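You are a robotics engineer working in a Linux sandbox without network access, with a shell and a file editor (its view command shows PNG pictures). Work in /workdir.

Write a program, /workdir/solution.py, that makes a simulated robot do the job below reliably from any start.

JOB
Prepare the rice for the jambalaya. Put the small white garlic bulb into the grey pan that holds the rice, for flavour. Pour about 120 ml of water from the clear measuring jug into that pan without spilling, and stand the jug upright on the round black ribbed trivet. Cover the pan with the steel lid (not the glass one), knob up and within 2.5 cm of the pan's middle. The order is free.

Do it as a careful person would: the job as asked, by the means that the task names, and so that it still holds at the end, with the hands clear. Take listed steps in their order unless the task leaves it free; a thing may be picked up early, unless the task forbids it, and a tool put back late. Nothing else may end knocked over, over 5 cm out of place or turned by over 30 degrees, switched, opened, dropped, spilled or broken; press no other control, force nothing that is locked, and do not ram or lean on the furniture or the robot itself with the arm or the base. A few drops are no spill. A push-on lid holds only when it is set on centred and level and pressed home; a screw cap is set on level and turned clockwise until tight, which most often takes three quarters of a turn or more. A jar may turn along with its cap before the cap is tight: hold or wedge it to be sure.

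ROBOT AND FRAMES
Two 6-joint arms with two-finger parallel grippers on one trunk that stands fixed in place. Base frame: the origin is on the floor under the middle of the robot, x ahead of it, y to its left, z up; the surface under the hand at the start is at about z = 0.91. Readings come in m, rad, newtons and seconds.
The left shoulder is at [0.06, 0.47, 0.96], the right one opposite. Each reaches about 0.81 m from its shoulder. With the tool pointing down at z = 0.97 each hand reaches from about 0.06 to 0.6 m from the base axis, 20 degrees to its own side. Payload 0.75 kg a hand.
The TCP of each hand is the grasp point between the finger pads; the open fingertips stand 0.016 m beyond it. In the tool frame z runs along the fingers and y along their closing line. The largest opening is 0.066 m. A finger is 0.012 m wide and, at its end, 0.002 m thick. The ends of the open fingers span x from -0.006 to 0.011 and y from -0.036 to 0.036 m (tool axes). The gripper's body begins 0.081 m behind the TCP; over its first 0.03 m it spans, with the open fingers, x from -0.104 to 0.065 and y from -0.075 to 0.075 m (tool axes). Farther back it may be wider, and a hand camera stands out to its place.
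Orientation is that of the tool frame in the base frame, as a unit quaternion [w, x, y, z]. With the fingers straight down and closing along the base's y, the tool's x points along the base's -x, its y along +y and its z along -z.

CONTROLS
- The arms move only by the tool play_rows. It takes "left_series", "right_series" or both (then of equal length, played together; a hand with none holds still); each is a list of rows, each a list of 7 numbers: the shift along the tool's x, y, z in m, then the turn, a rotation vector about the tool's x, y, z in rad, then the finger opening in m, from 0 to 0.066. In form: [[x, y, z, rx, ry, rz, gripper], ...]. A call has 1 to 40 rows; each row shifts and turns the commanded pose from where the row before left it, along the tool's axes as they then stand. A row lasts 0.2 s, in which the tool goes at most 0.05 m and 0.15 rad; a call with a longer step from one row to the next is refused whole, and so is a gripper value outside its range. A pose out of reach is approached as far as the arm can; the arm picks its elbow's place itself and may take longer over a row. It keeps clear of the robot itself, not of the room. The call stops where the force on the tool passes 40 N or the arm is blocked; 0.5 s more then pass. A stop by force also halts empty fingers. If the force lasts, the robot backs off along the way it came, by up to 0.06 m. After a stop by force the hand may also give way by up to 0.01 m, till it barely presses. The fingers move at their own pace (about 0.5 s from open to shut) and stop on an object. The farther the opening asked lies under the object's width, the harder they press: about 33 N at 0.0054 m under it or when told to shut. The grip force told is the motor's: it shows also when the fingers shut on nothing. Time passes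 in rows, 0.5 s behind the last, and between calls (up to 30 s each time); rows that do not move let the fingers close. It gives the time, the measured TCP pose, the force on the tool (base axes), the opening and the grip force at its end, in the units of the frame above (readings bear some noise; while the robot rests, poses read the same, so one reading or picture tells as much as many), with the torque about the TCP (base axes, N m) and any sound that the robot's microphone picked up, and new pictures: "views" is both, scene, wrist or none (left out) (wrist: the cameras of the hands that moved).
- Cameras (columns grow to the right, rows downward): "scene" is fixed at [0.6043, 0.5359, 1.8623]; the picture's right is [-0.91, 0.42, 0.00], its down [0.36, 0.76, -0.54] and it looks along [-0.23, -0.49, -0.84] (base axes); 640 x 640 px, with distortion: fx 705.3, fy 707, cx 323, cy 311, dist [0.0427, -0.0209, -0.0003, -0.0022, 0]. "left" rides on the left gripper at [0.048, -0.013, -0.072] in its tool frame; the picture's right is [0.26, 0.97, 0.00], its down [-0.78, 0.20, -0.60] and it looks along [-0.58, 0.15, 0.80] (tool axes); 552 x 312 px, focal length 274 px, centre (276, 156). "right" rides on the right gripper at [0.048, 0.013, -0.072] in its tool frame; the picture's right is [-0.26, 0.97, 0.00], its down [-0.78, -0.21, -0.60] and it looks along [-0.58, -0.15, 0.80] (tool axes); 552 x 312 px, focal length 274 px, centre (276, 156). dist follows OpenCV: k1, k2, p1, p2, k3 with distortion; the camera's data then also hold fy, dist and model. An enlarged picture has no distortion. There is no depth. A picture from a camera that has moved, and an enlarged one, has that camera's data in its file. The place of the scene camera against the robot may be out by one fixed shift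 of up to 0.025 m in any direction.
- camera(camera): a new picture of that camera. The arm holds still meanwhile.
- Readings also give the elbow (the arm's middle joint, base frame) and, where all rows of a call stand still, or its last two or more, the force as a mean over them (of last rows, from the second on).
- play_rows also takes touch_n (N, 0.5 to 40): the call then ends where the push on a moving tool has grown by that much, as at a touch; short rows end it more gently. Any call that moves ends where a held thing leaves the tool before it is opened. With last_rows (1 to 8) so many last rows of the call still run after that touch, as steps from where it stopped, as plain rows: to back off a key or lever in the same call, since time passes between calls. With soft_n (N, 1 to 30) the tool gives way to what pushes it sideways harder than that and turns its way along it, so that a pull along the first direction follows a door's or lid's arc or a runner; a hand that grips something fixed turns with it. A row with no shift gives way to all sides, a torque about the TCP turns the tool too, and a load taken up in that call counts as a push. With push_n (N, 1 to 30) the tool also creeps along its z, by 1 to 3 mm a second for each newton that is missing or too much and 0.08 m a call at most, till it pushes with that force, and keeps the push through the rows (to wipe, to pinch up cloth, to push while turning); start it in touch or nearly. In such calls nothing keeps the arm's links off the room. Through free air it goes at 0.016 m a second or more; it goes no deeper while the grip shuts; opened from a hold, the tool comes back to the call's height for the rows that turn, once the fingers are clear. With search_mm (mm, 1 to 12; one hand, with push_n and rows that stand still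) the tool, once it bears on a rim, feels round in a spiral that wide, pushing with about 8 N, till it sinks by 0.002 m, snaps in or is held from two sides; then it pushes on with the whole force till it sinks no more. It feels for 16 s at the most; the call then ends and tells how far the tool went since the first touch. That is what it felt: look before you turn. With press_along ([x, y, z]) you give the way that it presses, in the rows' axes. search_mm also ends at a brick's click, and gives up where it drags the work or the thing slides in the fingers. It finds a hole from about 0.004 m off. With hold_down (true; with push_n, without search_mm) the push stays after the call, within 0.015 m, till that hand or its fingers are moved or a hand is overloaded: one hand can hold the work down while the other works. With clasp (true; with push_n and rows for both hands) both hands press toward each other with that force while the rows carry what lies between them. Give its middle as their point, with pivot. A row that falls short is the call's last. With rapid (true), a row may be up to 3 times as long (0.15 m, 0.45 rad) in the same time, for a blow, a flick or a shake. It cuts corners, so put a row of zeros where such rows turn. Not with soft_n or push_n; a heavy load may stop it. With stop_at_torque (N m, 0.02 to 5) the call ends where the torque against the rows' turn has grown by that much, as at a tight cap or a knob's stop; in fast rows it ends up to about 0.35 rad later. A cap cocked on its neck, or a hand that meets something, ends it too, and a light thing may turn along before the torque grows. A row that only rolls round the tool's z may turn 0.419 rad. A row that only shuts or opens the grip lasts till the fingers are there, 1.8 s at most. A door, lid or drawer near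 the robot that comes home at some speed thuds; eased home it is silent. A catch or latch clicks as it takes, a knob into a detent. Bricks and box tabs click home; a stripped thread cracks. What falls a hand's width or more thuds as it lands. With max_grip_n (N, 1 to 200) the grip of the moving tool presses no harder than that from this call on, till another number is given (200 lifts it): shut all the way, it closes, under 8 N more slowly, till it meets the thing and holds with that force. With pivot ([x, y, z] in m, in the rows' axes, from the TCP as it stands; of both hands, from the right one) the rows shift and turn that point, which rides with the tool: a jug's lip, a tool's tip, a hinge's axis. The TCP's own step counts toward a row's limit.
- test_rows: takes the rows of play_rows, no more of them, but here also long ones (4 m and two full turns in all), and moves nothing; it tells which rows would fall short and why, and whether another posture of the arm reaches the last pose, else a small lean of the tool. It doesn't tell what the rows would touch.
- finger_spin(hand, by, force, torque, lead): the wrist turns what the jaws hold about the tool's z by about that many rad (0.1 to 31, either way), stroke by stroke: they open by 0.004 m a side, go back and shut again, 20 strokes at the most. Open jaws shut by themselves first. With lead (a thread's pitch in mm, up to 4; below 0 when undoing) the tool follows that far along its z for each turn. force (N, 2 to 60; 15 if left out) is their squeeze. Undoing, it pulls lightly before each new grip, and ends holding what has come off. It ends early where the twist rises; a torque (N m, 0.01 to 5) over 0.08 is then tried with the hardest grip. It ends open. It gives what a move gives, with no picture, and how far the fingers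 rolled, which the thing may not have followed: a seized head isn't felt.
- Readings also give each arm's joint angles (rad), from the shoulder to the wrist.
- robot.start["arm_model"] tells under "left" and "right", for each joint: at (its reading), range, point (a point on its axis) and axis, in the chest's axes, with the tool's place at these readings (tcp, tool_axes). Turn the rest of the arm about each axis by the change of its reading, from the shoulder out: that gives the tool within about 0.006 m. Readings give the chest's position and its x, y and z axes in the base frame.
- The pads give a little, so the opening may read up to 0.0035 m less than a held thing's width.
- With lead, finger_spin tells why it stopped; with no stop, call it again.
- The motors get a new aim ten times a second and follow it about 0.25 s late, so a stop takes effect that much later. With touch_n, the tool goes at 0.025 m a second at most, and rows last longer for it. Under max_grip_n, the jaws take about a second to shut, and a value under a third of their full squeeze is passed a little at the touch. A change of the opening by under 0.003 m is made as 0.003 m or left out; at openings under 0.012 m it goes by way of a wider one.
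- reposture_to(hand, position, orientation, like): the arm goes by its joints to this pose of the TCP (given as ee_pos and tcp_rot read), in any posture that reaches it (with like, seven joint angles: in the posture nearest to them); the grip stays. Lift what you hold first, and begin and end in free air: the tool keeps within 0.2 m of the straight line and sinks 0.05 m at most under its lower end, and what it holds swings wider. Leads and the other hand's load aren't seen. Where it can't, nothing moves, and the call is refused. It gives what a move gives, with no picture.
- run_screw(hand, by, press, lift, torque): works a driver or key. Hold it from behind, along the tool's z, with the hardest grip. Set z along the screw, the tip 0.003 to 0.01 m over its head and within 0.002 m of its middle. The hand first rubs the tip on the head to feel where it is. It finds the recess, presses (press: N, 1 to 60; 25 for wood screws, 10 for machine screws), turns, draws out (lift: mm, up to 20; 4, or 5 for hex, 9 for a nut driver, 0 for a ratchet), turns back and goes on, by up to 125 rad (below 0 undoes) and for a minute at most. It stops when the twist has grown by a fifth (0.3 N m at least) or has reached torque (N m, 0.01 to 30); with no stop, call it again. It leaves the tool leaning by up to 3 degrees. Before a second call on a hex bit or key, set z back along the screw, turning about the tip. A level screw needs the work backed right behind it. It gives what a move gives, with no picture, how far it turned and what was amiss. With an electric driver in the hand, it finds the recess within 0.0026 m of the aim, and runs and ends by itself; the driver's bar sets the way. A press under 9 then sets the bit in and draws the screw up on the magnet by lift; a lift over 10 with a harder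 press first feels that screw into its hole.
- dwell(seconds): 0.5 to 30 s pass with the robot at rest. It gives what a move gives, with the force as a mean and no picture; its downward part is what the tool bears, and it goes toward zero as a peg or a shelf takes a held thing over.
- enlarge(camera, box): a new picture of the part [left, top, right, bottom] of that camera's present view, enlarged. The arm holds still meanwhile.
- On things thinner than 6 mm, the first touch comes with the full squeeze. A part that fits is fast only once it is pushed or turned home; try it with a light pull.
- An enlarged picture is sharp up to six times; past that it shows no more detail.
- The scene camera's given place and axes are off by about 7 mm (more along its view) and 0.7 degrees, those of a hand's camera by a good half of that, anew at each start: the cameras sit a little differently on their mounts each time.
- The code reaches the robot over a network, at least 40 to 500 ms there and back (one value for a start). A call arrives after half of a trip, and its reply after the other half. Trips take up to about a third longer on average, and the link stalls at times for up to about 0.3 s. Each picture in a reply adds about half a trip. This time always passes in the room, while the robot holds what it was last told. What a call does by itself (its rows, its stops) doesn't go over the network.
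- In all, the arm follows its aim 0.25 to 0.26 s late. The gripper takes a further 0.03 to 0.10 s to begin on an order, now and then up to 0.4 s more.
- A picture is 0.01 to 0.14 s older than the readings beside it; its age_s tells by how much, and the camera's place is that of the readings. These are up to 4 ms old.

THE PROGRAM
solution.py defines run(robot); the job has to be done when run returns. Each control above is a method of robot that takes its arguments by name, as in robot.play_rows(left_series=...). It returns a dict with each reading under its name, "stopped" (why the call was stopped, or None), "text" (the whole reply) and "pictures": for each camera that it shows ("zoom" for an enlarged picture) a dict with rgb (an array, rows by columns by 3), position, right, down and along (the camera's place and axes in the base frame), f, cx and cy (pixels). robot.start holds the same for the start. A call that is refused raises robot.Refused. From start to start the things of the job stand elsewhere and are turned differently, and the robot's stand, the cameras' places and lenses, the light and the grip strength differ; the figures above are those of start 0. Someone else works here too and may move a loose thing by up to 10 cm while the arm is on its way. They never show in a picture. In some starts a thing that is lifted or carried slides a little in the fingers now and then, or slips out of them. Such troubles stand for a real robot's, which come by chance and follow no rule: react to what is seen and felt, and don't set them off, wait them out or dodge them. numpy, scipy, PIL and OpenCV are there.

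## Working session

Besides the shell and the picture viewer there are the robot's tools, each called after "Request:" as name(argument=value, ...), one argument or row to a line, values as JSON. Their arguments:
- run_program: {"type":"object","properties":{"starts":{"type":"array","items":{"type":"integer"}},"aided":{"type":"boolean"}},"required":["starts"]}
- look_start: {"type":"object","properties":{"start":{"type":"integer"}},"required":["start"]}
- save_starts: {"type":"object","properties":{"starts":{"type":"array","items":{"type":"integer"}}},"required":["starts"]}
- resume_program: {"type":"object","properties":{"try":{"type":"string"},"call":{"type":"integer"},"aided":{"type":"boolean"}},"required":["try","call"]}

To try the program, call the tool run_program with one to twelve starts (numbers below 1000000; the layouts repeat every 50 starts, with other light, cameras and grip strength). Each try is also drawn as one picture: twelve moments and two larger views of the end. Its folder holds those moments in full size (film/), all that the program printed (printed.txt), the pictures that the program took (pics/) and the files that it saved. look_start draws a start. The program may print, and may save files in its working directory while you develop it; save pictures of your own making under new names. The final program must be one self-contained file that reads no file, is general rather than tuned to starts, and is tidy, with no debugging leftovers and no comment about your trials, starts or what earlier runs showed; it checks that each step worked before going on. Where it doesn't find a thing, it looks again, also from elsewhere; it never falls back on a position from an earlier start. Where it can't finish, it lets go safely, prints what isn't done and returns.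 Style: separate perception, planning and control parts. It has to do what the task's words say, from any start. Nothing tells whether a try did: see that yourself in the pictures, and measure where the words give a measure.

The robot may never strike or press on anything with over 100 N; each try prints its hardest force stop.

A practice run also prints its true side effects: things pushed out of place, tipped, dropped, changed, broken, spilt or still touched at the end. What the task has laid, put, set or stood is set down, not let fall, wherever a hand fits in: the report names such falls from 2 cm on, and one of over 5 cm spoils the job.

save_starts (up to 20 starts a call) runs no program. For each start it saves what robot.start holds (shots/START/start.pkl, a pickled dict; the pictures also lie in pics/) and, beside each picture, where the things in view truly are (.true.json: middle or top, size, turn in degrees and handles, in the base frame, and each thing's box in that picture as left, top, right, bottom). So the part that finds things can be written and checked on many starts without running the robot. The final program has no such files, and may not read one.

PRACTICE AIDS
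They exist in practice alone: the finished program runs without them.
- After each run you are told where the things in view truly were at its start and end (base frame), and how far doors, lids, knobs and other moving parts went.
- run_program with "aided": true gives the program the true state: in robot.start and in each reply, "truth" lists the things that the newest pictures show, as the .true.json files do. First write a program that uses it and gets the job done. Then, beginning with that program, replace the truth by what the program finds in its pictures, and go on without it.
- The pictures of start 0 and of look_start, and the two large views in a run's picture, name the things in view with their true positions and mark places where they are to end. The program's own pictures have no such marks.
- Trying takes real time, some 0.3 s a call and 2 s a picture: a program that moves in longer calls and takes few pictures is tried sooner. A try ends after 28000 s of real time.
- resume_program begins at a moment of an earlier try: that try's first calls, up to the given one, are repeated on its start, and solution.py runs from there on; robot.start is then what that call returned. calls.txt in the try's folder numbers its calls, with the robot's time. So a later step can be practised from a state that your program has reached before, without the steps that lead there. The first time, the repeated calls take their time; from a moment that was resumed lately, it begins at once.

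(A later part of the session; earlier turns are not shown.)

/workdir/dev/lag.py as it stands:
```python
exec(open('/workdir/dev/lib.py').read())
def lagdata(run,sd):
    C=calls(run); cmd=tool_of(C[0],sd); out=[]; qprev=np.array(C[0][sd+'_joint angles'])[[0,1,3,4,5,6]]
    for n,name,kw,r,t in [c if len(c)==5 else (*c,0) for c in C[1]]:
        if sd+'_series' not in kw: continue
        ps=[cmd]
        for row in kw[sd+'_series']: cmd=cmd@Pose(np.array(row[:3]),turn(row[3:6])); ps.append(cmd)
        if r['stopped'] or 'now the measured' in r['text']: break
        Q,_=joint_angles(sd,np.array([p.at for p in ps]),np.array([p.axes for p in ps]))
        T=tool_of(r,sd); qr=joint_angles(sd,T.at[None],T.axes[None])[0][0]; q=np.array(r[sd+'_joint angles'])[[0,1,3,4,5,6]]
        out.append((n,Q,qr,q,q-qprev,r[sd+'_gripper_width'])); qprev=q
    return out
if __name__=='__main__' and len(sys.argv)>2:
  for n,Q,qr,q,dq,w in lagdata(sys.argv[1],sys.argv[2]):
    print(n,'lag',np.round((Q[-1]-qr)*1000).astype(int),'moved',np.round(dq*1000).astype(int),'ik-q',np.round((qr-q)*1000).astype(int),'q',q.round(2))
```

```bash
cd /workdir; python3 dev/lag.py 015_start15 right; echo; python3 dev/lag.py 015_start15 left; echo;  python3 dev/lag.py 015_start27 right
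```

```text
2 lag [  9 -14  -9  -7   4   0] moved [-581  -82    5    9   87 -571] ik-q [ 0 -2  2  0 -1  2] q [-0.58 -0.42  1.59  0.01  1.99 -0.58]
46 lag [  1   4  -3   1 -12   0] moved [1185   99   80  -23 -292  696] ik-q [-2  0 -1  2  1 -1] q [ 0.6  -0.32  1.67 -0.02  1.7   0.12]
48 lag [ -4   3   6   8 -12   0] moved [ 351  161  131 -478 -678  683] ik-q [ 0 -2  2 -1 -2  0] q [ 0.95 -0.16  1.8  -0.49  1.02  0.8 ]
50 lag [ 0  4  3  1 -5 -1] moved [   56   101   367 -1016  -341  1065] ik-q [ 0  0  0 -2  1  4] q [ 1.01 -0.06  2.17 -1.51  0.68  1.87]
51 lag [ 0  7  2  7 -9 -2] moved [ 0  2  3 -5  0  1] ik-q [ 1 -1  1 -2  1  3] q [ 1.01 -0.05  2.17 -1.52  0.68  1.87]
53 lag [-1  2 -8  0 -6  2] moved [  3  31 -56  77  37 -94] ik-q [ 1  1  0 -2  2  1] q [ 1.01 -0.02  2.12 -1.44  0.71  1.78]
54 lag [-1  1 -7 -5 -6  8] moved [  0   2 -12   3   2  -2] ik-q [ 1 -1  1 -2  0  2] q [ 1.01 -0.02  2.1  -1.44  0.72  1.77]
55 lag [-5 13 -7 -4 -9 19] moved [-71 112 -77 -89 -65  47] ik-q [0 0 1 1 3 2] q [ 0.94  0.09  2.03 -1.52  0.65  1.82]
56 lag [-3  6 -8  3 -5  5] moved [-6 19 -5 -5 -9 28] ik-q [ 0  1  1 -4  1  4] q [ 0.94  0.11  2.02 -1.53  0.64  1.85]
57 lag [-1  1 -9  1  0  2] moved [  0   2  -2   9   0 -10] ik-q [-1 -2  3 -6 -2  6] q [ 0.94  0.11  2.02 -1.52  0.64  1.84]
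58 lag [ 0 -5 -7 -1  3 -1] moved [ 0  0 -1 -4  0  3] ik-q [ 0 -1  1 -1  0  3] q [ 0.94  0.11  2.02 -1.52  0.64  1.84]
60 lag [ -5  -2 -15   8   7  -6] moved [-10   0 -63  93  49 -75] ik-q [ 0 -1  1 -3  0  1] q [ 0.92  0.11  1.96 -1.43  0.69  1.77]
61 lag [ -2  -7   9 -11  -8  13] moved [  0   0   3 -19  -3  11] ik-q [0 0 0 0 0 1] q [ 0.92  0.11  1.96 -1.45  0.69  1.78]
62 lag [  1 -10   6  -8  -3   7] moved [  0   0  26 -25 -20  24] ik-q [ 0  0  0 -1  0  4] q [ 0.92  0.11  1.98 -1.48  0.67  1.8 ]
63 lag [  1 -10   5  -4  -4   4] moved [ 0  0  0 -3  0  4] ik-q [ 0  0  1 -1  0  3] q [ 0.92  0.11  1.98 -1.48  0.67  1.8 ]
64 lag [  1 -43 -12   0   1 -17] moved [   0   -6  -27   99    7 -110] ik-q [ 0  1  1 -2  0  3] q [ 0.92  0.11  1.96 -1.38  0.68  1.7 ]
66 lag [ -2 -13   1 -12 -11 -15] moved [ 593  268 -662  501  -41 -766] ik-q [ 1 -1  1 -2  0  2] q [ 1.52  0.37  1.3  -0.88  0.63  0.93]
67 lag [ -3 -24  -6  -5  -6 -26] moved [  0   1   7 -19 -13   0] ik-q [-1 -2  2  0 -2 -1] q [ 1.52  0.38  1.3  -0.9   0.62  0.93]
68 lag [ -4 -37 -12  -8  -7 -20] moved [  0   0   0   9   2 -18] ik-q [-1 -1  0  0  1  0] q [ 1.52  0.38  1.3  -0.89  0.62  0.91]
69 lag [ -6 -47 -14 -10  -8 -19] moved [-1 -1 -7  1  2  0] ik-q [ 0 -1  2 -1  0  1] q [ 1.52  0.37  1.3  -0.89  0.62  0.91]
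71 lag [ -1 -12 -18   0   2 -36] moved [  45   17  -65  121  174 -126] ik-q [ 1  0  2 -4  1  5] q [ 1.56  0.39  1.23 -0.77  0.8   0.78]
72 lag [ -2 -23 -14  -5  -9 -27] moved [  2   2 -22   2  14 -36] ik-q [-1 -1  1  1 -1  0] q [ 1.56  0.39  1.21 -0.76  0.81  0.75]
73 lag [ -3 -34 -10 -10  -4 -19] moved [  0   0  -2   0 -14  -2] ik-q [-1 -1  2  1 -1 -1] q [ 1.56  0.39  1.21 -0.76  0.8   0.75]
74 lag [ -4 -44  -9  -5  -4 -21] moved [ 0  0  4 -7  4  5] ik-q [ 0 -2  1 -3 -2  3] q [ 1.56  0.39  1.21 -0.77  0.8   0.75]
76 lag [ -5 -50  -3   2 -13 -33] moved [ 0 -2  6 -7 -7  2] ik-q [-1  0  1 -1  0  1] q [ 1.56  0.39  1.22 -0.78  0.8   0.75]
77 lag [ -4 -63   2 -10 -13 -20] moved [ -4  -2   6  15  -9 -16] ik-q [-1 -1  2  2 -3 -2] q [ 1.56  0.39  1.22 -0.76  0.79  0.74]
78 lag [ -3 -61   2 -12 -16 -20] moved [  0 -15  28 -21 -16  30] ik-q [ 0 -1  1 -2  0  2] q [ 1.56  0.37  1.25 -0.78  0.77  0.77]
79 lag [ -3 -60  -7   7 -10 -38] moved [  0  -2  12 -22 -10  17] ik-q [ 0  1 -1 -2  0  4] q [ 1.56  0.37  1.26 -0.81  0.76  0.78]
81 lag [ -2 -57  -8  -5 -10 -30] moved [ 0  0  0 12  0 -5] ik-q [ 0 -1  0  1 -1  1] q [ 1.56  0.37  1.26 -0.79  0.76  0.78]
82 lag [ -2 -54 -13   0  -7 -38] moved [ 0  0 -2  0  0  0] ik-q [ 0 -1  0 -2 -1  4] q [ 1.56  0.37  1.26 -0.79  0.76  0.78]
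83 lag [ -1 -50 -17  -5  -4 -27] moved [  0  -2  -2  10   0 -19] ik-q [ 1  1 -1  1  2  1] q [ 1.56  0.37  1.26 -0.78  0.76  0.76]
84 lag [ -2 -46 -13  -7  -8 -19] moved [  0   0 -10   0   5   0] ik-q [ 2  0  0 -1  2  2] q [ 1.56  0.37  1.25 -0.78  0.77  0.76]
87 lag [ -1  -7  -1 -18 -14 -15] moved [-874  278 -412    6  238   31] ik-q [-1 -1  1  0 -1  1] q [ 0.69  0.65  0.84 -0.78  1.    0.79]
88 lag [ -2  -9  -3 -16 -15 -15] moved [ -2  38   7 -20 -28  34] ik-q [ 1 -1  0 -1  0  3] q [ 0.68  0.69  0.84 -0.8   0.98  0.83]
89 lag [ -4 -16 -10 -14 -12 -32] moved [  0   0   0 -14 -14   1] ik-q [ 1 -2  3 -3 -3  4] q [ 0.68  0.69  0.84 -0.81  0.96  0.83]
90 lag [ -3 -24 -15 -16  -8 -31] moved [ -2   0  -2  -3  -4 -14] ik-q [ 0 -1  3  2 -2  0] q [ 0.68  0.69  0.84 -0.82  0.96  0.81]
91 lag [ -3 -31 -11 -16  -7 -25] moved [ 0  2 -8  2  4 -8] ik-q [ 1 -2  1 -2 -2  1] q [ 0.68  0.69  0.83 -0.81  0.96  0.8 ]
93 lag [  1 -61  -1 -12 -12 -27] moved [  4 -58 136   0 -98  -7] ik-q [-1 -1  3 -2 -2  0] q [ 0.69  0.63  0.97 -0.81  0.86  0.8 ]
94 lag [  1 -62   1 -18 -13 -17] moved [  3 -33  45 -14 -28  26] ik-q [ 1  0  1 -4  0  4] q [ 0.69  0.6   1.01 -0.83  0.84  0.82]
95 lag [  0 -60   0 -19 -14 -16] moved [  2  -9  16 -13  -7  17] ik-q [ 1  2 -3 -1  2  2] q [ 0.69  0.59  1.03 -0.84  0.83  0.84]
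96 lag [ -1 -57  -4 -20 -12 -13] moved [ 0  0  0  0 -2  0] ik-q [0 0 0 1 1 0] q [ 0.69  0.59  1.03 -0.84  0.83  0.84]
98 lag [ -4 -58  -4 -10 -13 -26] moved [ 0 -2  1  0  0  0] ik-q [ 0  0  2 -2  0  5] q [ 0.69  0.59  1.03 -0.84  0.83  0.84]
99 lag [ -3 -56  -9  -4  -7 -32] moved [-3  0  0  0 -3  0] ik-q [-1  0  1  1 -1  1] q [ 0.69  0.59  1.03 -0.84  0.82  0.84]
100 lag [ -3 -54 -12  -8  -3 -28] moved [  0   0   0  11   0 -12] ik-q [ 0  0 -2  0  2  0] q [ 0.69  0.59  1.03 -0.83  0.82  0.83]
101 lag [ -2 -51 -16  -9   2 -26] moved [-2 -1  0  0  0  0] ik-q [ 1 -1  1 -2  1  3] q [ 0.69  0.58  1.03 -0.83  0.82  0.83]
103 lag [ -2 -51 -13 -12   1 -22] moved [ 0  0  0 -2  0  0] ik-q [ 1 -1  0 -1  0  3] q [ 0.69  0.58  1.03 -0.83  0.82  0.83]
104 lag [ -1 -47 -20 -12   4 -28] moved [ 0 -2 -1 -2  5  9] ik-q [ 1 -1  2 -1 -1  2] q [ 0.69  0.58  1.03 -0.83  0.83  0.84]
105 lag [  1 -43 -23 -11   3 -32] moved [ 0  0 -2 -1  4  0] ik-q [ 0  0 -1  0 -1 -1] q [ 0.69  0.58  1.03 -0.83  0.83  0.84]
106 lag [  2 -38 -20  -9  -1 -31] moved [  2   0 -10   3   7 -11] ik-q [ 0 -1  0  0 -1  2] q [ 0.69  0.58  1.02 -0.83  0.84  0.83]
108 lag [ -2 -24  -1 -10 -13 -19] moved [   3   -4  136 -132  -93  173] ik-q [ 0  1 -1  1  0  0] q [ 0.69  0.58  1.15 -0.96  0.75  1.  ]
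109 lag [-11  -8   9   5  -2  -6] moved [  9   0  38 -75 -44  68] ik-q [ 0  0  0 -1 -2  1] q [ 0.7   0.58  1.19 -1.04  0.7   1.07]
110 lag [0 0 0 0 0 0] moved [ 0  0  0 -2  0  0] ik-q [ 0 -1  0  1 -1  1] q [ 0.7   0.58  1.19 -1.04  0.7   1.07]
111 lag [-1  0  0  4 -1 -6] moved [0 0 0 0 0 4] ik-q [ 1  0  0 -3 -1  3] q [ 0.7   0.58  1.19 -1.04  0.7   1.07]
112 lag [-1  0  0  4 -1 -5] moved [ 2  0 -2  0  0  0] ik-q [-1  0  2 -3 -1  2] q [ 0.7   0.58  1.19 -1.04  0.7   1.07]
113 lag [  0 -40   4  -6  -7   3] moved [  59 -160  260 -157    7  181] ik-q [ 1 -1  2 -4  0  4] q [ 0.76  0.42  1.45 -1.2   0.71  1.25]
114 lag [ 18   3 -23 -14   8  12] moved [-1180  -920   159  1129  1231 -1698] ik-q [ 0 -2  2  0 -3 -2] q [-0.42 -0.5   1.61 -0.07  1.94 -0.44]

1 lag [  6  -7 -12  -3   5   4] moved [-581  -89    8    4   87 -581] ik-q [-1 -1  2  1 -2 -1] q [-0.58 -0.42  1.59  0.    1.99 -0.58]
15 lag [ 0  0 -4  4 -3 -1] moved [1176  489 -329  -14 -271  662] ik-q [ 0 -2  2 -2 -2  1] q [ 0.6   0.06  1.26 -0.01  1.72  0.08]
17 lag [ -4  -3  17   6 -14  -4] moved [-115  322 -210    7 -192  -81] ik-q [ 0  1  1 -1  0  1] q [ 0.48  0.39  1.05 -0.    1.52  0.  ]
19 lag [ -3  -1   9   6 -10  -4] moved [ -14   55  150    2 -202  -13] ik-q [0 0 0 0 0 0] q [ 0.47  0.44  1.2  -0.    1.32 -0.01]
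21 lag [ -3  -1  10   6 -10  -5] moved [ -4   3   7   1 -11  -4] ik-q [ 1 -1  0 -1  1  1] q [ 0.46  0.44  1.21 -0.    1.31 -0.01]
22 lag [ -6  -3  13  12 -11  -9] moved [ 0  0  5  0 -6  0] ik-q [ 0  1  0 -1 -1  1] q [ 0.46  0.44  1.22 -0.    1.31 -0.01]
23 lag [ -2  -1   9   6 -10  -4] moved [ -1  47  51   0 -96  -2] ik-q [0 0 0 0 1 2] q [ 0.46  0.49  1.27 -0.    1.21 -0.02]
24 lag [ -4  -3   9  11 -11  -8] moved [ 0  2  5  0 -6  0] ik-q [ 0 -1  3  0 -2  2] q [ 0.46  0.49  1.27 -0.    1.2  -0.02]
26 lag [ -3  -4   9  11 -10  -7] moved [ 0  0  2  0 -1  0] ik-q [ 0 -1  1  0 -2  2] q [ 0.46  0.49  1.27 -0.    1.2  -0.02]
27 lag [ -5 -18  -1  10  -6  -8] moved [  0   0 -44   0  64   0] ik-q [ 0 -1  2  0 -2  2] q [ 0.46  0.49  1.23 -0.    1.27 -0.02]
29 lag [ -1 -40   6   2  -7   0] moved [ 691 -251  121 -330  -57  760] ik-q [ 0  0  1  1 -2  0] q [ 1.15  0.24  1.35 -0.33  1.21  0.74]
30 lag [ -4 -39   6   9 -11  -6] moved [  1 -35   3  -3  -2   3] ik-q [ 1 -1  1 -1  0  1] q [ 1.16  0.21  1.35 -0.34  1.21  0.75]
32 lag [-5 -6 -1  7 -2 -1] moved [-176  443 -642  131  237 -258] ik-q [ 0 -3  7 -2 -6  1] q [ 0.98  0.65  0.71 -0.2   1.44  0.49]
34 lag [ -2 -16  17   5 -11  -2] moved [ -49  291 -307  134  257  -49] ik-q [ 1 -3  4  0 -3  2] q [ 0.93  0.94  0.4  -0.07  1.7   0.44]
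35 lag [-1 -2 20  3 -9  1] moved [   0  -52  143    2 -110    5] ik-q [ 0 -4  8  1 -6  0] q [ 0.93  0.89  0.55 -0.07  1.59  0.44]
36 lag [ -2 -11  21   8 -14  -1] moved [  2   9 -17  -5  12   0] ik-q [ 0 -3  4 -2 -3  1] q [ 0.93  0.9   0.53 -0.07  1.6   0.44]
38 lag [ -1 -10  20   3 -13   2] moved [ 0 -2  1  1 -2 -2] ik-q [-1 -1  4  2 -3  0] q [ 0.93  0.9   0.53 -0.07  1.6   0.44]
39 lag [ -1 -11  22   3 -14   2] moved [-2  0  0  0  0  0] ik-q [ 1 -1  3  2 -2  0] q [ 0.93  0.9   0.53 -0.07  1.6   0.44]
40 lag [  1 -43   3   0  -8   2] moved [  63 -243   72 -190 -117   39] ik-q [ 0 -2  5  3 -4  0] q [ 0.99  0.65  0.6  -0.26  1.48  0.48]
42 lag [ -2 -34   2   7   1  -3] moved [  -3 -280  262  234  355 -414] ik-q [-1 -2  3  1 -3  1] q [ 0.99  0.37  0.87 -0.03  1.84  0.07]
44 lag [ 8  3 -2 -6 -3  9] moved [-1597  -742   665    19   141  -688] ik-q [ 2  0  1 -1  0  1] q [-0.61 -0.37  1.53 -0.01  1.98 -0.62]
117 lag [ 2 -4  3 -1 -5  0] moved [1094  783 -781   -8  -93  665] ik-q [ 0 -3  7  0 -5  0] q [ 0.49  0.42  0.75 -0.02  1.89  0.04]
119 lag [  1   0   3 -13 -10  15] moved [  -52    86   521    73 -1492  -106] ik-q [-1 -1  2  6  0 -6] q [ 0.44  0.5   1.27  0.06  0.4  -0.06]
121 lag [ -1  -5   1  -3 -11   2] moved [ -14  260 -318   -4   67  -16] ik-q [-1 -1  2  4 -3 -3] q [ 0.42  0.76  0.95  0.05  0.46 -0.08]
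122 lag [ -1  -9   6  -7 -18   6] moved [-2  2 -5  4 -4 -5] ik-q [ 0 -2  2  1 -2  0] q [ 0.42  0.76  0.95  0.06  0.46 -0.08]
124 lag [  0 -16  10 -11 -18  11] moved [  0   0  10   5 -14  -4] ik-q [-1 -1  4  2 -2 -2] q [ 0.42  0.76  0.96  0.06  0.44 -0.09]
125 lag [  1 -27  10   6 -15  -3] moved [  0   0   7 -23  -9  20] ik-q [ 0 -2  4 -1 -3  1] q [ 0.42  0.76  0.96  0.04  0.44 -0.07]
126 lag [  1 -38   8 -11 -14  10] moved [  0   0   5  27  -1 -20] ik-q [ 0 -1  1  5  0 -4] q [ 0.42  0.76  0.97  0.06  0.44 -0.09]
127 lag [  1 -45   5   7 -11  -7] moved [  0  -4   0 -27  -2  20] ik-q [ 1  0  2 -1  1  4] q [ 0.42  0.76  0.97  0.04  0.43 -0.07]
128 lag [  1 -11  11   1 -16   4] moved [   2  197 -303    4  117   -4] ik-q [-1  1 -2  0  0  0] q [ 0.42  0.96  0.67  0.04  0.55 -0.07]
129 lag [  2 -22  24  -5 -25   9] moved [ 0  2 -6  5 -7  0] ik-q [-1  0 -1  1  2  0] q [ 0.42  0.96  0.66  0.05  0.54 -0.07]
130 lag [  3 -32  14  -8 -15  12] moved [  0   0  20  -2 -14   0] ik-q [-1  0  2  1 -3  1] q [ 0.42  0.96  0.68  0.04  0.53 -0.07]
131 lag [  4 -40  18  -8 -22  14] moved [  0   0 -14  -3  12   2] ik-q [-1 -1  2  1  0  0] q [ 0.42  0.96  0.67  0.04  0.54 -0.07]
133 lag [  2 -14  14  -7 -14  13] moved [   0   33 -140    3   63    0] ik-q [-1 -2  4 -1 -3  1] q [ 0.42  0.99  0.53  0.04  0.6  -0.07]
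134 lag [  3 -32  13  -2 -11   4] moved [  0   2  77 -12 -37  14] ik-q [-1  1 -2  1  1  1] q [ 0.42  0.99  0.6   0.03  0.57 -0.05]
135 lag [  3 -44  22  -1 -20   4] moved [  0   0 -14   2  16  -5] ik-q [-1 -2  5  3 -4 -3] q [ 0.42  0.99  0.59  0.04  0.58 -0.06]
136 lag [  2 -43  22   4 -18  -2] moved [ 1  0  0 -2 -2  3] ik-q [ 0 -3  5  0 -5  0] q [ 0.42  0.99  0.59  0.03  0.58 -0.06]
137 lag [  1 -27   9   8 -13  -3] moved [  0  -3 -94  -7  89   4] ik-q [ 0 -4  4 -2 -3  3] q [ 0.42  0.99  0.5   0.03  0.67 -0.05]

2 lag [  6 -14 -11  -3   4  -2] moved [-577  -80    9    0   86 -571] ik-q [-1 -1  2  1 -2  1] q [-0.58 -0.42  1.59  0.    1.99 -0.57]
48 lag [-3  6 -7  9 -4 -4] moved [1043  290 -107  -19 -304  661] ik-q [ 1  1  0 -1  0  2] q [ 0.46 -0.13  1.48 -0.02  1.68  0.09]
50 lag [ 1  2  2 -2 -3  5] moved [ 550  446 -117 -913 -368 1393] ik-q [ 0  0  2 -1 -3  2] q [ 1.01  0.32  1.37 -0.93  1.32  1.48]
52 lag [-3  5  1  3  2  6] moved [ -72  135  264 -583 -115  527] ik-q [ 1  0  1 -2  0  3] q [ 0.94  0.45  1.63 -1.51  1.2   2.01]
53 lag [-6  5  0 10  3  2] moved [ 0  5  2 -4  2 11] ik-q [ 1 -1  1 -2 -1  2] q [ 0.94  0.46  1.63 -1.52  1.2   2.02]
55 lag [  2   0 -13  11   0  -4] moved [  32   59 -117   70  113  -53] ik-q [ 1  0  0 -1  1  3] q [ 0.97  0.52  1.52 -1.45  1.32  1.96]
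56 lag [ 3 -4 -9  8 -2 -2] moved [  5   0 -20  11   2 -10] ik-q [ 0  1  2 -3  0  2] q [ 0.98  0.52  1.5  -1.44  1.32  1.96]
57 lag [-2  1 -8 -1 -8  0] moved [-85  53 -47 -39 -72  -9] ik-q [ 0 -2  4  1 -1  1] q [ 0.89  0.57  1.45 -1.48  1.25  1.95]
58 lag [ -1  -1 -11   4  -5   0] moved [ -2   1  -1  -3 -12   0] ik-q [ 0  0  0 -1  0  1] q [ 0.89  0.57  1.45 -1.48  1.23  1.95]
60 lag [  0 -43   6  -1  -3   3] moved [  0 -41 108 -26 -42  28] ik-q [ 0 -2  0  1  0 -1] q [ 0.89  0.53  1.56 -1.5   1.19  1.97]
61 lag [  0 -43  -8   3   1   4] moved [  0  -6 -25   7  12 -12] ik-q [ 1  1 -2  0  3 -1] q [ 0.89  0.52  1.53 -1.5   1.2   1.96]
62 lag [  1 -39 -10   2   1   4] moved [  0  -1 -17   6   7  -2] ik-q [ 1 -2  2  0  1  1] q [ 0.89  0.52  1.52 -1.49  1.21  1.96]
63 lag [  1 -39  -8   2   1  -7] moved [ 0 -2  0  0  2 12] ik-q [ 0  0  0  0 -1  0] q [ 0.89  0.52  1.52 -1.49  1.21  1.97]
64 lag [  1 -54 -17  -1   6 -35] moved [  0 -16 -28  28   2 -45] ik-q [ 0 -1  1  1 -1  1] q [ 0.89  0.51  1.49 -1.46  1.22  1.93]
66 lag [ -1 -16  -3 -13  -9 -14] moved [ 330  210 -606  487 -803 -986] ik-q [ 0 -1  4 -6 -3  7] q [ 1.22  0.72  0.88 -0.98  0.41  0.94]
67 lag [ -2 -31 -10 -11  -5 -22] moved [  0   1   6 -17 -12  -4] ik-q [-1 -1  0 -1 -2  3] q [ 1.22  0.72  0.89 -0.99  0.4   0.94]
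68 lag [ -1 -44 -17 -32  -2   2] moved [ -2  -1  -2  23  -2 -33] ik-q [-1  0 -1  1  0  0] q [ 1.22  0.72  0.88 -0.97  0.4   0.9 ]
69 lag [ -1 -56  -3 -19  -2 -11] moved [  0   0  12 -96 -14 105] ik-q [  0  -1   3 -11   0  12] q [ 1.22  0.72  0.9  -1.07  0.38  1.01]
71 lag [  0 -16 -17 -17  -7  -7] moved [  -2   75  -61 -219  -59  241] ik-q [  1  -2   4 -10  -3  10] q [ 1.22  0.79  0.84 -1.28  0.32  1.25]
72 lag [ -1 -30 -11 -33  -7   2] moved [  2   1 -23   0 -11 -16] ik-q [ 0  0  0 -1  2  2] q [ 1.22  0.79  0.81 -1.28  0.31  1.23]
73 lag [ -1 -45  -5  -9  -2 -16] moved [ -2   0   0 -43  -3  28] ik-q [ 1  0  0  0 -1  2] q [ 1.22  0.79  0.81 -1.33  0.31  1.26]
74 lag [ -1 -60  -1 -20  -3  -2] moved [  0   0  20 -25   0  31] ik-q [ 1 -1  1 -4  1  4] q [ 1.22  0.79  0.83 -1.35  0.31  1.29]
76 lag [ -1 -63  -1 -15  -3 -14] moved [ 0 -1  5  2 -2  0] ik-q [ 1 -1  2 -6 -1  7] q [ 1.22  0.79  0.84 -1.35  0.31  1.29]
77 lag [ -1 -78 -10 -16   1 -14] moved [   0    0   45 -106  -11  108] ik-q [  1  -1   2 -11   1  13] q [ 1.22  0.79  0.88 -1.46  0.3   1.4 ]
78 lag [ -1 -85  -3   4   3 -27] moved [   0   -2   23 -170    2  170] ik-q [ 0  0  0  0 -1  2] q [ 1.22  0.79  0.91 -1.63  0.3   1.57]
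```

```bash
cd /workdir; cut -c1-230 runs/015_start15/log.txt
```

```text
[4 6s] confirm pan sup 0.89 shown 1.00 shift [0, 1, 0] turn [-1.   0.4  0. ] tilt 1.0 ('vs true', [-17, -22, -14], 0) 0.1s
[6 6s] confirm steel lid sup 0.87 shown 1.00 shift [-1, -7, 6] turn [ 0.5 -0.4 -0. ] tilt 0.7 ('vs true', [-15, -26, 6], 0) 0.1s
[8 6s] confirm trivet sup 0.77 shown 1.00 shift [0, -3, 5] turn [ 0.5 -0.4 -0. ] tilt 0.6  0.1s
[10 6s] confirm jug sup 0.88 shown 1.00 shift [0, -2, -2] turn [ 0.5 -0.3  0. ] tilt 0.6 ('vs true', [-17, -23, -2], 0) 0.1s
[10 6s] heading merit 0.91 yaw 107.0 true 107
[12 6s] confirm garlic sup 0.69 shown 1.00 shift [0, -18, 13] turn [ 0.2  0.1 -0. ] tilt 0.2 ('vs true', [-16, -38, 13], 0) 0.1s
[14 6s] confirm garlic sup 0.73 shown 1.00 shift [1, -17, 14] turn [0.2 0.1 0. ] tilt 0.2 ('vs true', [-16, -39, 14], 0) 0.1s
[16 22s] align garlic sup 0.84 shown 1.00 shift [5, 17, 10] turn [ 0. -0. -0.] tilt 0.0  0.1s
[16 22s] plan the garlic 0.11 [0.5161 0.2141 0.9354] heading -27 lean 10
[17 26s] settle left left [0, 1, -3] 0.3deg lead [0, 0, 0] [0. 0. 0.] offset [-5, -17, -10] twist [ 0.  0. -0.]
[18 26s] align garlic sup 0.85 shown 1.00 shift [6, 4, 0] turn [ 0. -0.  0.] tilt 0.0  0.1s
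[19 28s] settle left left [0, 0, -2] 0.3deg lead [0, 0, 0] [0. 0. 0.] offset [-11, -21, -10] twist [ 0.  0. -0.]
[20 28s] align garlic sup 0.90 shown 1.00 shift [1, 2, -4] turn [ 0. -0.  0.] tilt 0.0  0.1s
[22 32s] settle left left [0, 1, 0] 0.3deg lead [0, 1, -2] [-0.3  0.1 -0. ] offset [-12, -23, -6] twist [ 0.  0. -0.]
[24 36s] settle left left [0, 0, 1] 0.3deg lead [0, 0, -2] [-0.3 -0.  -0. ] offset [-12, -23, -6] twist [ 0.  0. -0.]
[25 36s] align garlic sup 0.90 shown 0.88 shift [0, 1, -2] turn [0. 0. 0.] tilt 0.0  0.1s
[25 36s] settle left left [1, 1, -2] 0.4deg lead [0, 0, -2] [-0.3 -0.  -0. ] offset [-12, -23, -4] twist [ 0. -0. -0.]
[26 38s] grip garlic width 0.054 truth [0.534, 0.234, 0.936]
[28 40s] confirm pan sup 0.90 shown 1.00 shift [0, 0, 0] turn [0.  0.1 0. ] tilt 0.1 ('vs true', [-17, -22, 0], 0) 0.1s
[28 40s] plan the pan 3.39 [ 0.4091 -0.0123  0.9423] heading -27 lean 6
[30 48s] settle left left [0, 0, 1] 0.5deg lead [-1, 3, 16] [-1.9 -0.8 -0.1] offset [-12, -23, -4] twist [ 0. -0. -0.]
[31 48s] align pan sup 0.89 shown 0.15 shift [1, -3, -4] turn [0.9 0.1 0. ] tilt 0.9  0.1s
[31 48s] plan the pan 3.35 [ 0.4091 -0.0123  0.9424] heading -27 lean 8
[32 53s] settle left left [1, 1, 4] 0.6deg lead [0, 0, 0] [0. 0. 0.] offset [-14, -18, -1] twist [ 0.7 -0.5 -0.4]
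[33 53s] confirm pan sup 0.89 shown 0.83 shift [0, 0, 0] turn [ 0.  -0.1 -0. ] tilt 0.1 ('vs true', [-17, -22, 0], 0) 0.1s
[36 60s] lower left [-1, 1, -2] truth [0.43, 0.003, 0.941]
[37 60s] confirm pan sup 0.92 shown 0.53 shift [0, -1, 1] turn [ 0.1 -0.2 -0. ] tilt 0.2 ('vs true', [-17, -23, 1], 0) 0.1s
[39 63s] release width 0.0659 tool [ 0.4104 -0.0138  0.9441]
[45 76s] confirm jug sup 0.88 shown 1.00 shift [-1, 0, -2] turn [ 0.6 -0.3 -0. ] tilt 0.7 ('vs true', [-17, -23, -2], 0) 0.1s
[45 76s] heading merit 0.91 yaw 107.0 true 107
[47 81s] align jug sup 0.70 shown 1.00 shift [24, 19, -4] turn [-1.4 -0.8  1.1] tilt 1.6  2.3s
[47 81s] plan the jug 0.65 [ 0.4069 -0.184   0.9999] heading 17 lean 63
[48 90s] settle right left [0, 1, -3] 0.5deg lead [0, 0, 0] [0. 0. 0.] offset [-23, -19, 5] twist [-1.5  0.   1.3]
[49 90s] align jug sup 0.62 shown 0.50 shift [2, 1, 4] turn [ 0.1 -0.9 -1.7] tilt 0.9  1.0s
[51 95s] settle right left [0, 1, -2] 0.4deg lead [-1, 0, -3] [-0.3  0.3  0.2] offset [-25, -23, 2] twist [-2.7  0.9 -0. ]
[52 95s] align jug sup 0.63 shown 0.27 shift [6, 2, 11] turn [-1.7 -0.2 -1.6] tilt 1.7  0.2s
[54 99s] settle right left [0, 0, 1] 0.3deg lead [1, 2, 1] [0.5 0.  0.2] offset [-34, -28, -6] twist [-4.9  0.6  0.8]
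[58 106s] settle right left [-1, 0, 3] 0.4deg lead [2, 1, 3] [ 0.5 -0.2 -0.2] offset [-34, -28, -6] twist [-4.9  0.6  0.8]
[59 106s] align jug sup 0.83 shown 0.21 shift [3, -4, 7] turn [ 0.5  0.1 -2.3] tilt 0.5  0.1s
[62 112s] settle right left [-1, 1, 2] 0.2deg lead [0, -1, 1] [ 0.4 -0.1  0.2] offset [-41, -25, -14] twist [-6.6  0.6 -0.7]
[63 114s] grip jug width 0.0096 truth [0.46, -0.24, 0.982]
[65 116s] confirm pan sup 0.77 shown 0.97 shift [0, 0, 0] turn [ 0.  -0.1 -0. ] tilt 0.1 ('vs true', [-17, -22, 0], 0) 0.1s
[65 116s] plan the side of the pan 0.41 [0.1435 0.1144 1.0926] heading 66 lean 63
[69 130s] settle right left [1, -2, 9] 0.9deg lead [2, -4, 28] [ 2.3 -1.5  0.6] offset [-41, -25, -14] twist [-6.6  0.6 -0.7]
[70 130s] measure_load jug sup 0.74 shown 0.86 shift [20, 11, -3] turn [ 7.6 -0.   0.8] tilt 6.7 ('vs true', [-19, -10, 9], 6) 1.0s
[74 140s] settle right left [0, -2, 6] 0.6deg lead [2, -3, 25] [ 2.  -1.4  0.6] offset [-22, -18, -12] twist [-6.6  0.6 -0.7]
[75 140s] measure_load jug sup 0.80 shown 0.69 shift [0, -1, -1] turn [ 0.   0.4 -0.9] tilt 0.5 ('vs true', [-19, -19, 0], 1) 0.1s
[79 146s] settle right left [-1, 0, 9] 0.5deg lead [1, -8, 30] [ 3.5 -1.5  1. ] offset [-21, -17, -12] twist [-6.6  0.6 -0.7]
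[80 146s] measure_load jug sup 0.81 shown 0.71 shift [0, -1, 0] turn [-0.  -0.1 -0.1] tilt 0.5 ('vs true', [-18, -19, 0], 0) 0.1s
[84 151s] settle right left [0, 1, 5] 0.3deg lead [1, -5, 30] [ 3.3 -1.4  0.9] offset [-20, -18, -11] twist [-6.6  0.6 -0.7]
[85 151s] measure_load jug sup 0.80 shown 0.69 shift [0, 0, 0] turn [ 0.2  0.1 -0.4] tilt 0.3 ('vs true', [-19, -19, -1], 0) 0.1s
[85 151s] water 309.7 standout 0.30
[85 151s] PRINT Water in the pan: 0 ml
[86 151s] confirm trivet sup 0.77 shown 1.00 shift [0, -3, 5] turn [ 0.5 -0.4 -0. ] tilt 0.6 ('vs true', [-15, -25, 5], 0) 0.1s
[86 151s] plan the place for the jug 0.08 [ 0.6224 -0.1663  1.0561] heading 7 lean 56
[91 168s] settle right left [-1, -1, 4] 0.6deg lead [2, -3, 24] [-0.7 -2.3  1. ] offset [-20, -17, -11] twist [-6.6  0.6 -0.7]
[92 168s] measure_load jug sup 0.91 shown 0.84 shift [6, -6, -2] turn [ 0.1  0.4 -5. ] tilt 0.8 ('vs true', [-17, -23, 1], 1) 1.1s
[96 175s] settle right left [1, 0, 12] 0.2deg lead [-4, -3, 30] [ 0.9 -3.7  1.1] offset [-6, -23, -13] twist [-6.6  0.6 -0.7]
[97 175s] measure_load jug sup 0.90 shown 0.73 shift [0, 1, 0] turn [ 0.1 -0.2 -0.2] tilt 0.1 ('vs true', [-15, -23, -1], 0) 0.1s
[101 180s] settle right left [0, 0, 11] 0.2deg lead [-2, -5, 30] [ 0.7 -3.3  0.8] offset [-6, -22, -14] twist [-6.6  0.6 -0.7]
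[102 180s] measure_load jug sup 0.89 shown 0.73 shift [0, 0, 0] turn [-0.   0.1  0.1] tilt 0.1 ('vs true', [-16, -22, 0], 1) 0.1s
[106 185s] settle right left [0, 1, 5] 0.3deg lead [-2, -3, 30] [ 0.3 -3.2  0.8] offset [-6, -22, -13] twist [-6.6  0.6 -0.7]
[107 185s] measure_load jug sup 0.88 shown 0.73 shift [0, 0, 0] turn [ 0.   0.  -0.1] tilt 0.2 ('vs true', [-15, -23, 0], 0) 0.1s
[110 192s] lower left [4, -4, 5] truth [0.636, -0.223, 1.003]
[112 195s] release width 0.0307 tool [ 0.6185 -0.1619  1.0118]
[115 203s] confirm jug sup 0.74 shown 1.00 shift [-1, -2, -1] turn [ 0.5 -0.3 -0. ] tilt 0.6 ('vs true', [-15, -22, -1], 0) 0.2s
[115 203s] heading merit 0.80 yaw 95.7 true 96
[116 203s] confirm steel lid sup 0.87 shown 1.00 shift [-1, -7, 6] turn [ 0.5 -0.4 -0. ] tilt 0.7 ('vs true', [-15, -26, 6], 0) 0.1s
[118 209s] align steel lid sup 0.89 shown 1.00 shift [-3, -12, 2] turn [-1.6  0.   0. ] tilt 1.6  1.0s
[118 209s] plan the steel lid 1.25 [0.7251 0.1392 0.9615] heading -25 lean 56
[119 215s] settle left left [1, 0, 0] 0.5deg lead [0, 0, 0] [0. 0. 0.] offset [-10, -12, 1] twist [-0.8  0.1 -0.2]
[120 215s] align steel lid sup 0.82 shown 0.64 shift [4, 12, 2] turn [ 0.8 -0.5 -0. ] tilt 1.0  0.8s
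[122 220s] settle left left [0, 0, 3] 0.5deg lead [1, 0, 4] [-0.2 -0.7  0.1] offset [-14, -23, 0] twist [-0.3  0.3 -1. ]
[123 220s] align steel lid sup 0.83 shown 0.65 shift [-1, 0, 0] turn [-0.1 -0.3 -0. ] tilt 0.3  0.1s
[127 227s] settle left left [-1, -1, 7] 0.7deg lead [-1, 0, 24] [-0.9 -2.2  0.2] offset [-13, -23, 0] twist [-0.3  0.6 -1. ]
[131 235s] settle left left [0, 0, 6] 0.7deg lead [-1, -1, 19] [-0.8 -1.6  0.2] offset [-13, -23, 0] twist [-0.3  0.6 -1. ]
[132 235s] align steel lid sup 0.47 shown 0.65 shift [4, -2, 4] turn [-0.  -0.2  0. ] tilt 0.2  0.1s
[135 242s] settle left left [0, 0, 7] 0.7deg lead [-1, -2, 19] [-0.8 -1.4 -0. ] offset [-17, -21, -4] twist [-0.2  0.8 -1.1]
[136 243s] grip steel lid width 0.0337 truth [0.738, 0.159, 0.937]
[138 246s] confirm pan sup 0.91 shown 1.00 shift [0, 0, 0] turn [0.  0.1 0. ] tilt 0.1 ('vs true', [-18, -22, 0], 0) 0.1s
[138 246s] plan the place for the steel lid inf [ 0.4083 -0.0117  1.0897] heading -25 lean 55
[138 246s] PRINT Trying again, because there is no clear way to the place for the steel lid.
[139 246s] confirm pan sup 0.91 shown 1.00 shift [0, 0, 0] turn [0.  0.1 0. ] tilt 0.1 ('vs true', [-18, -22, 0], 0) 0.1s
[139 246s] plan the place for the steel lid inf [ 0.4083 -0.0117  1.0897] heading -25 lean 55
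[139 246s] PRINT Stopping, because there is no clear way to the place for the steel lid. Not done: cover the pan.
```

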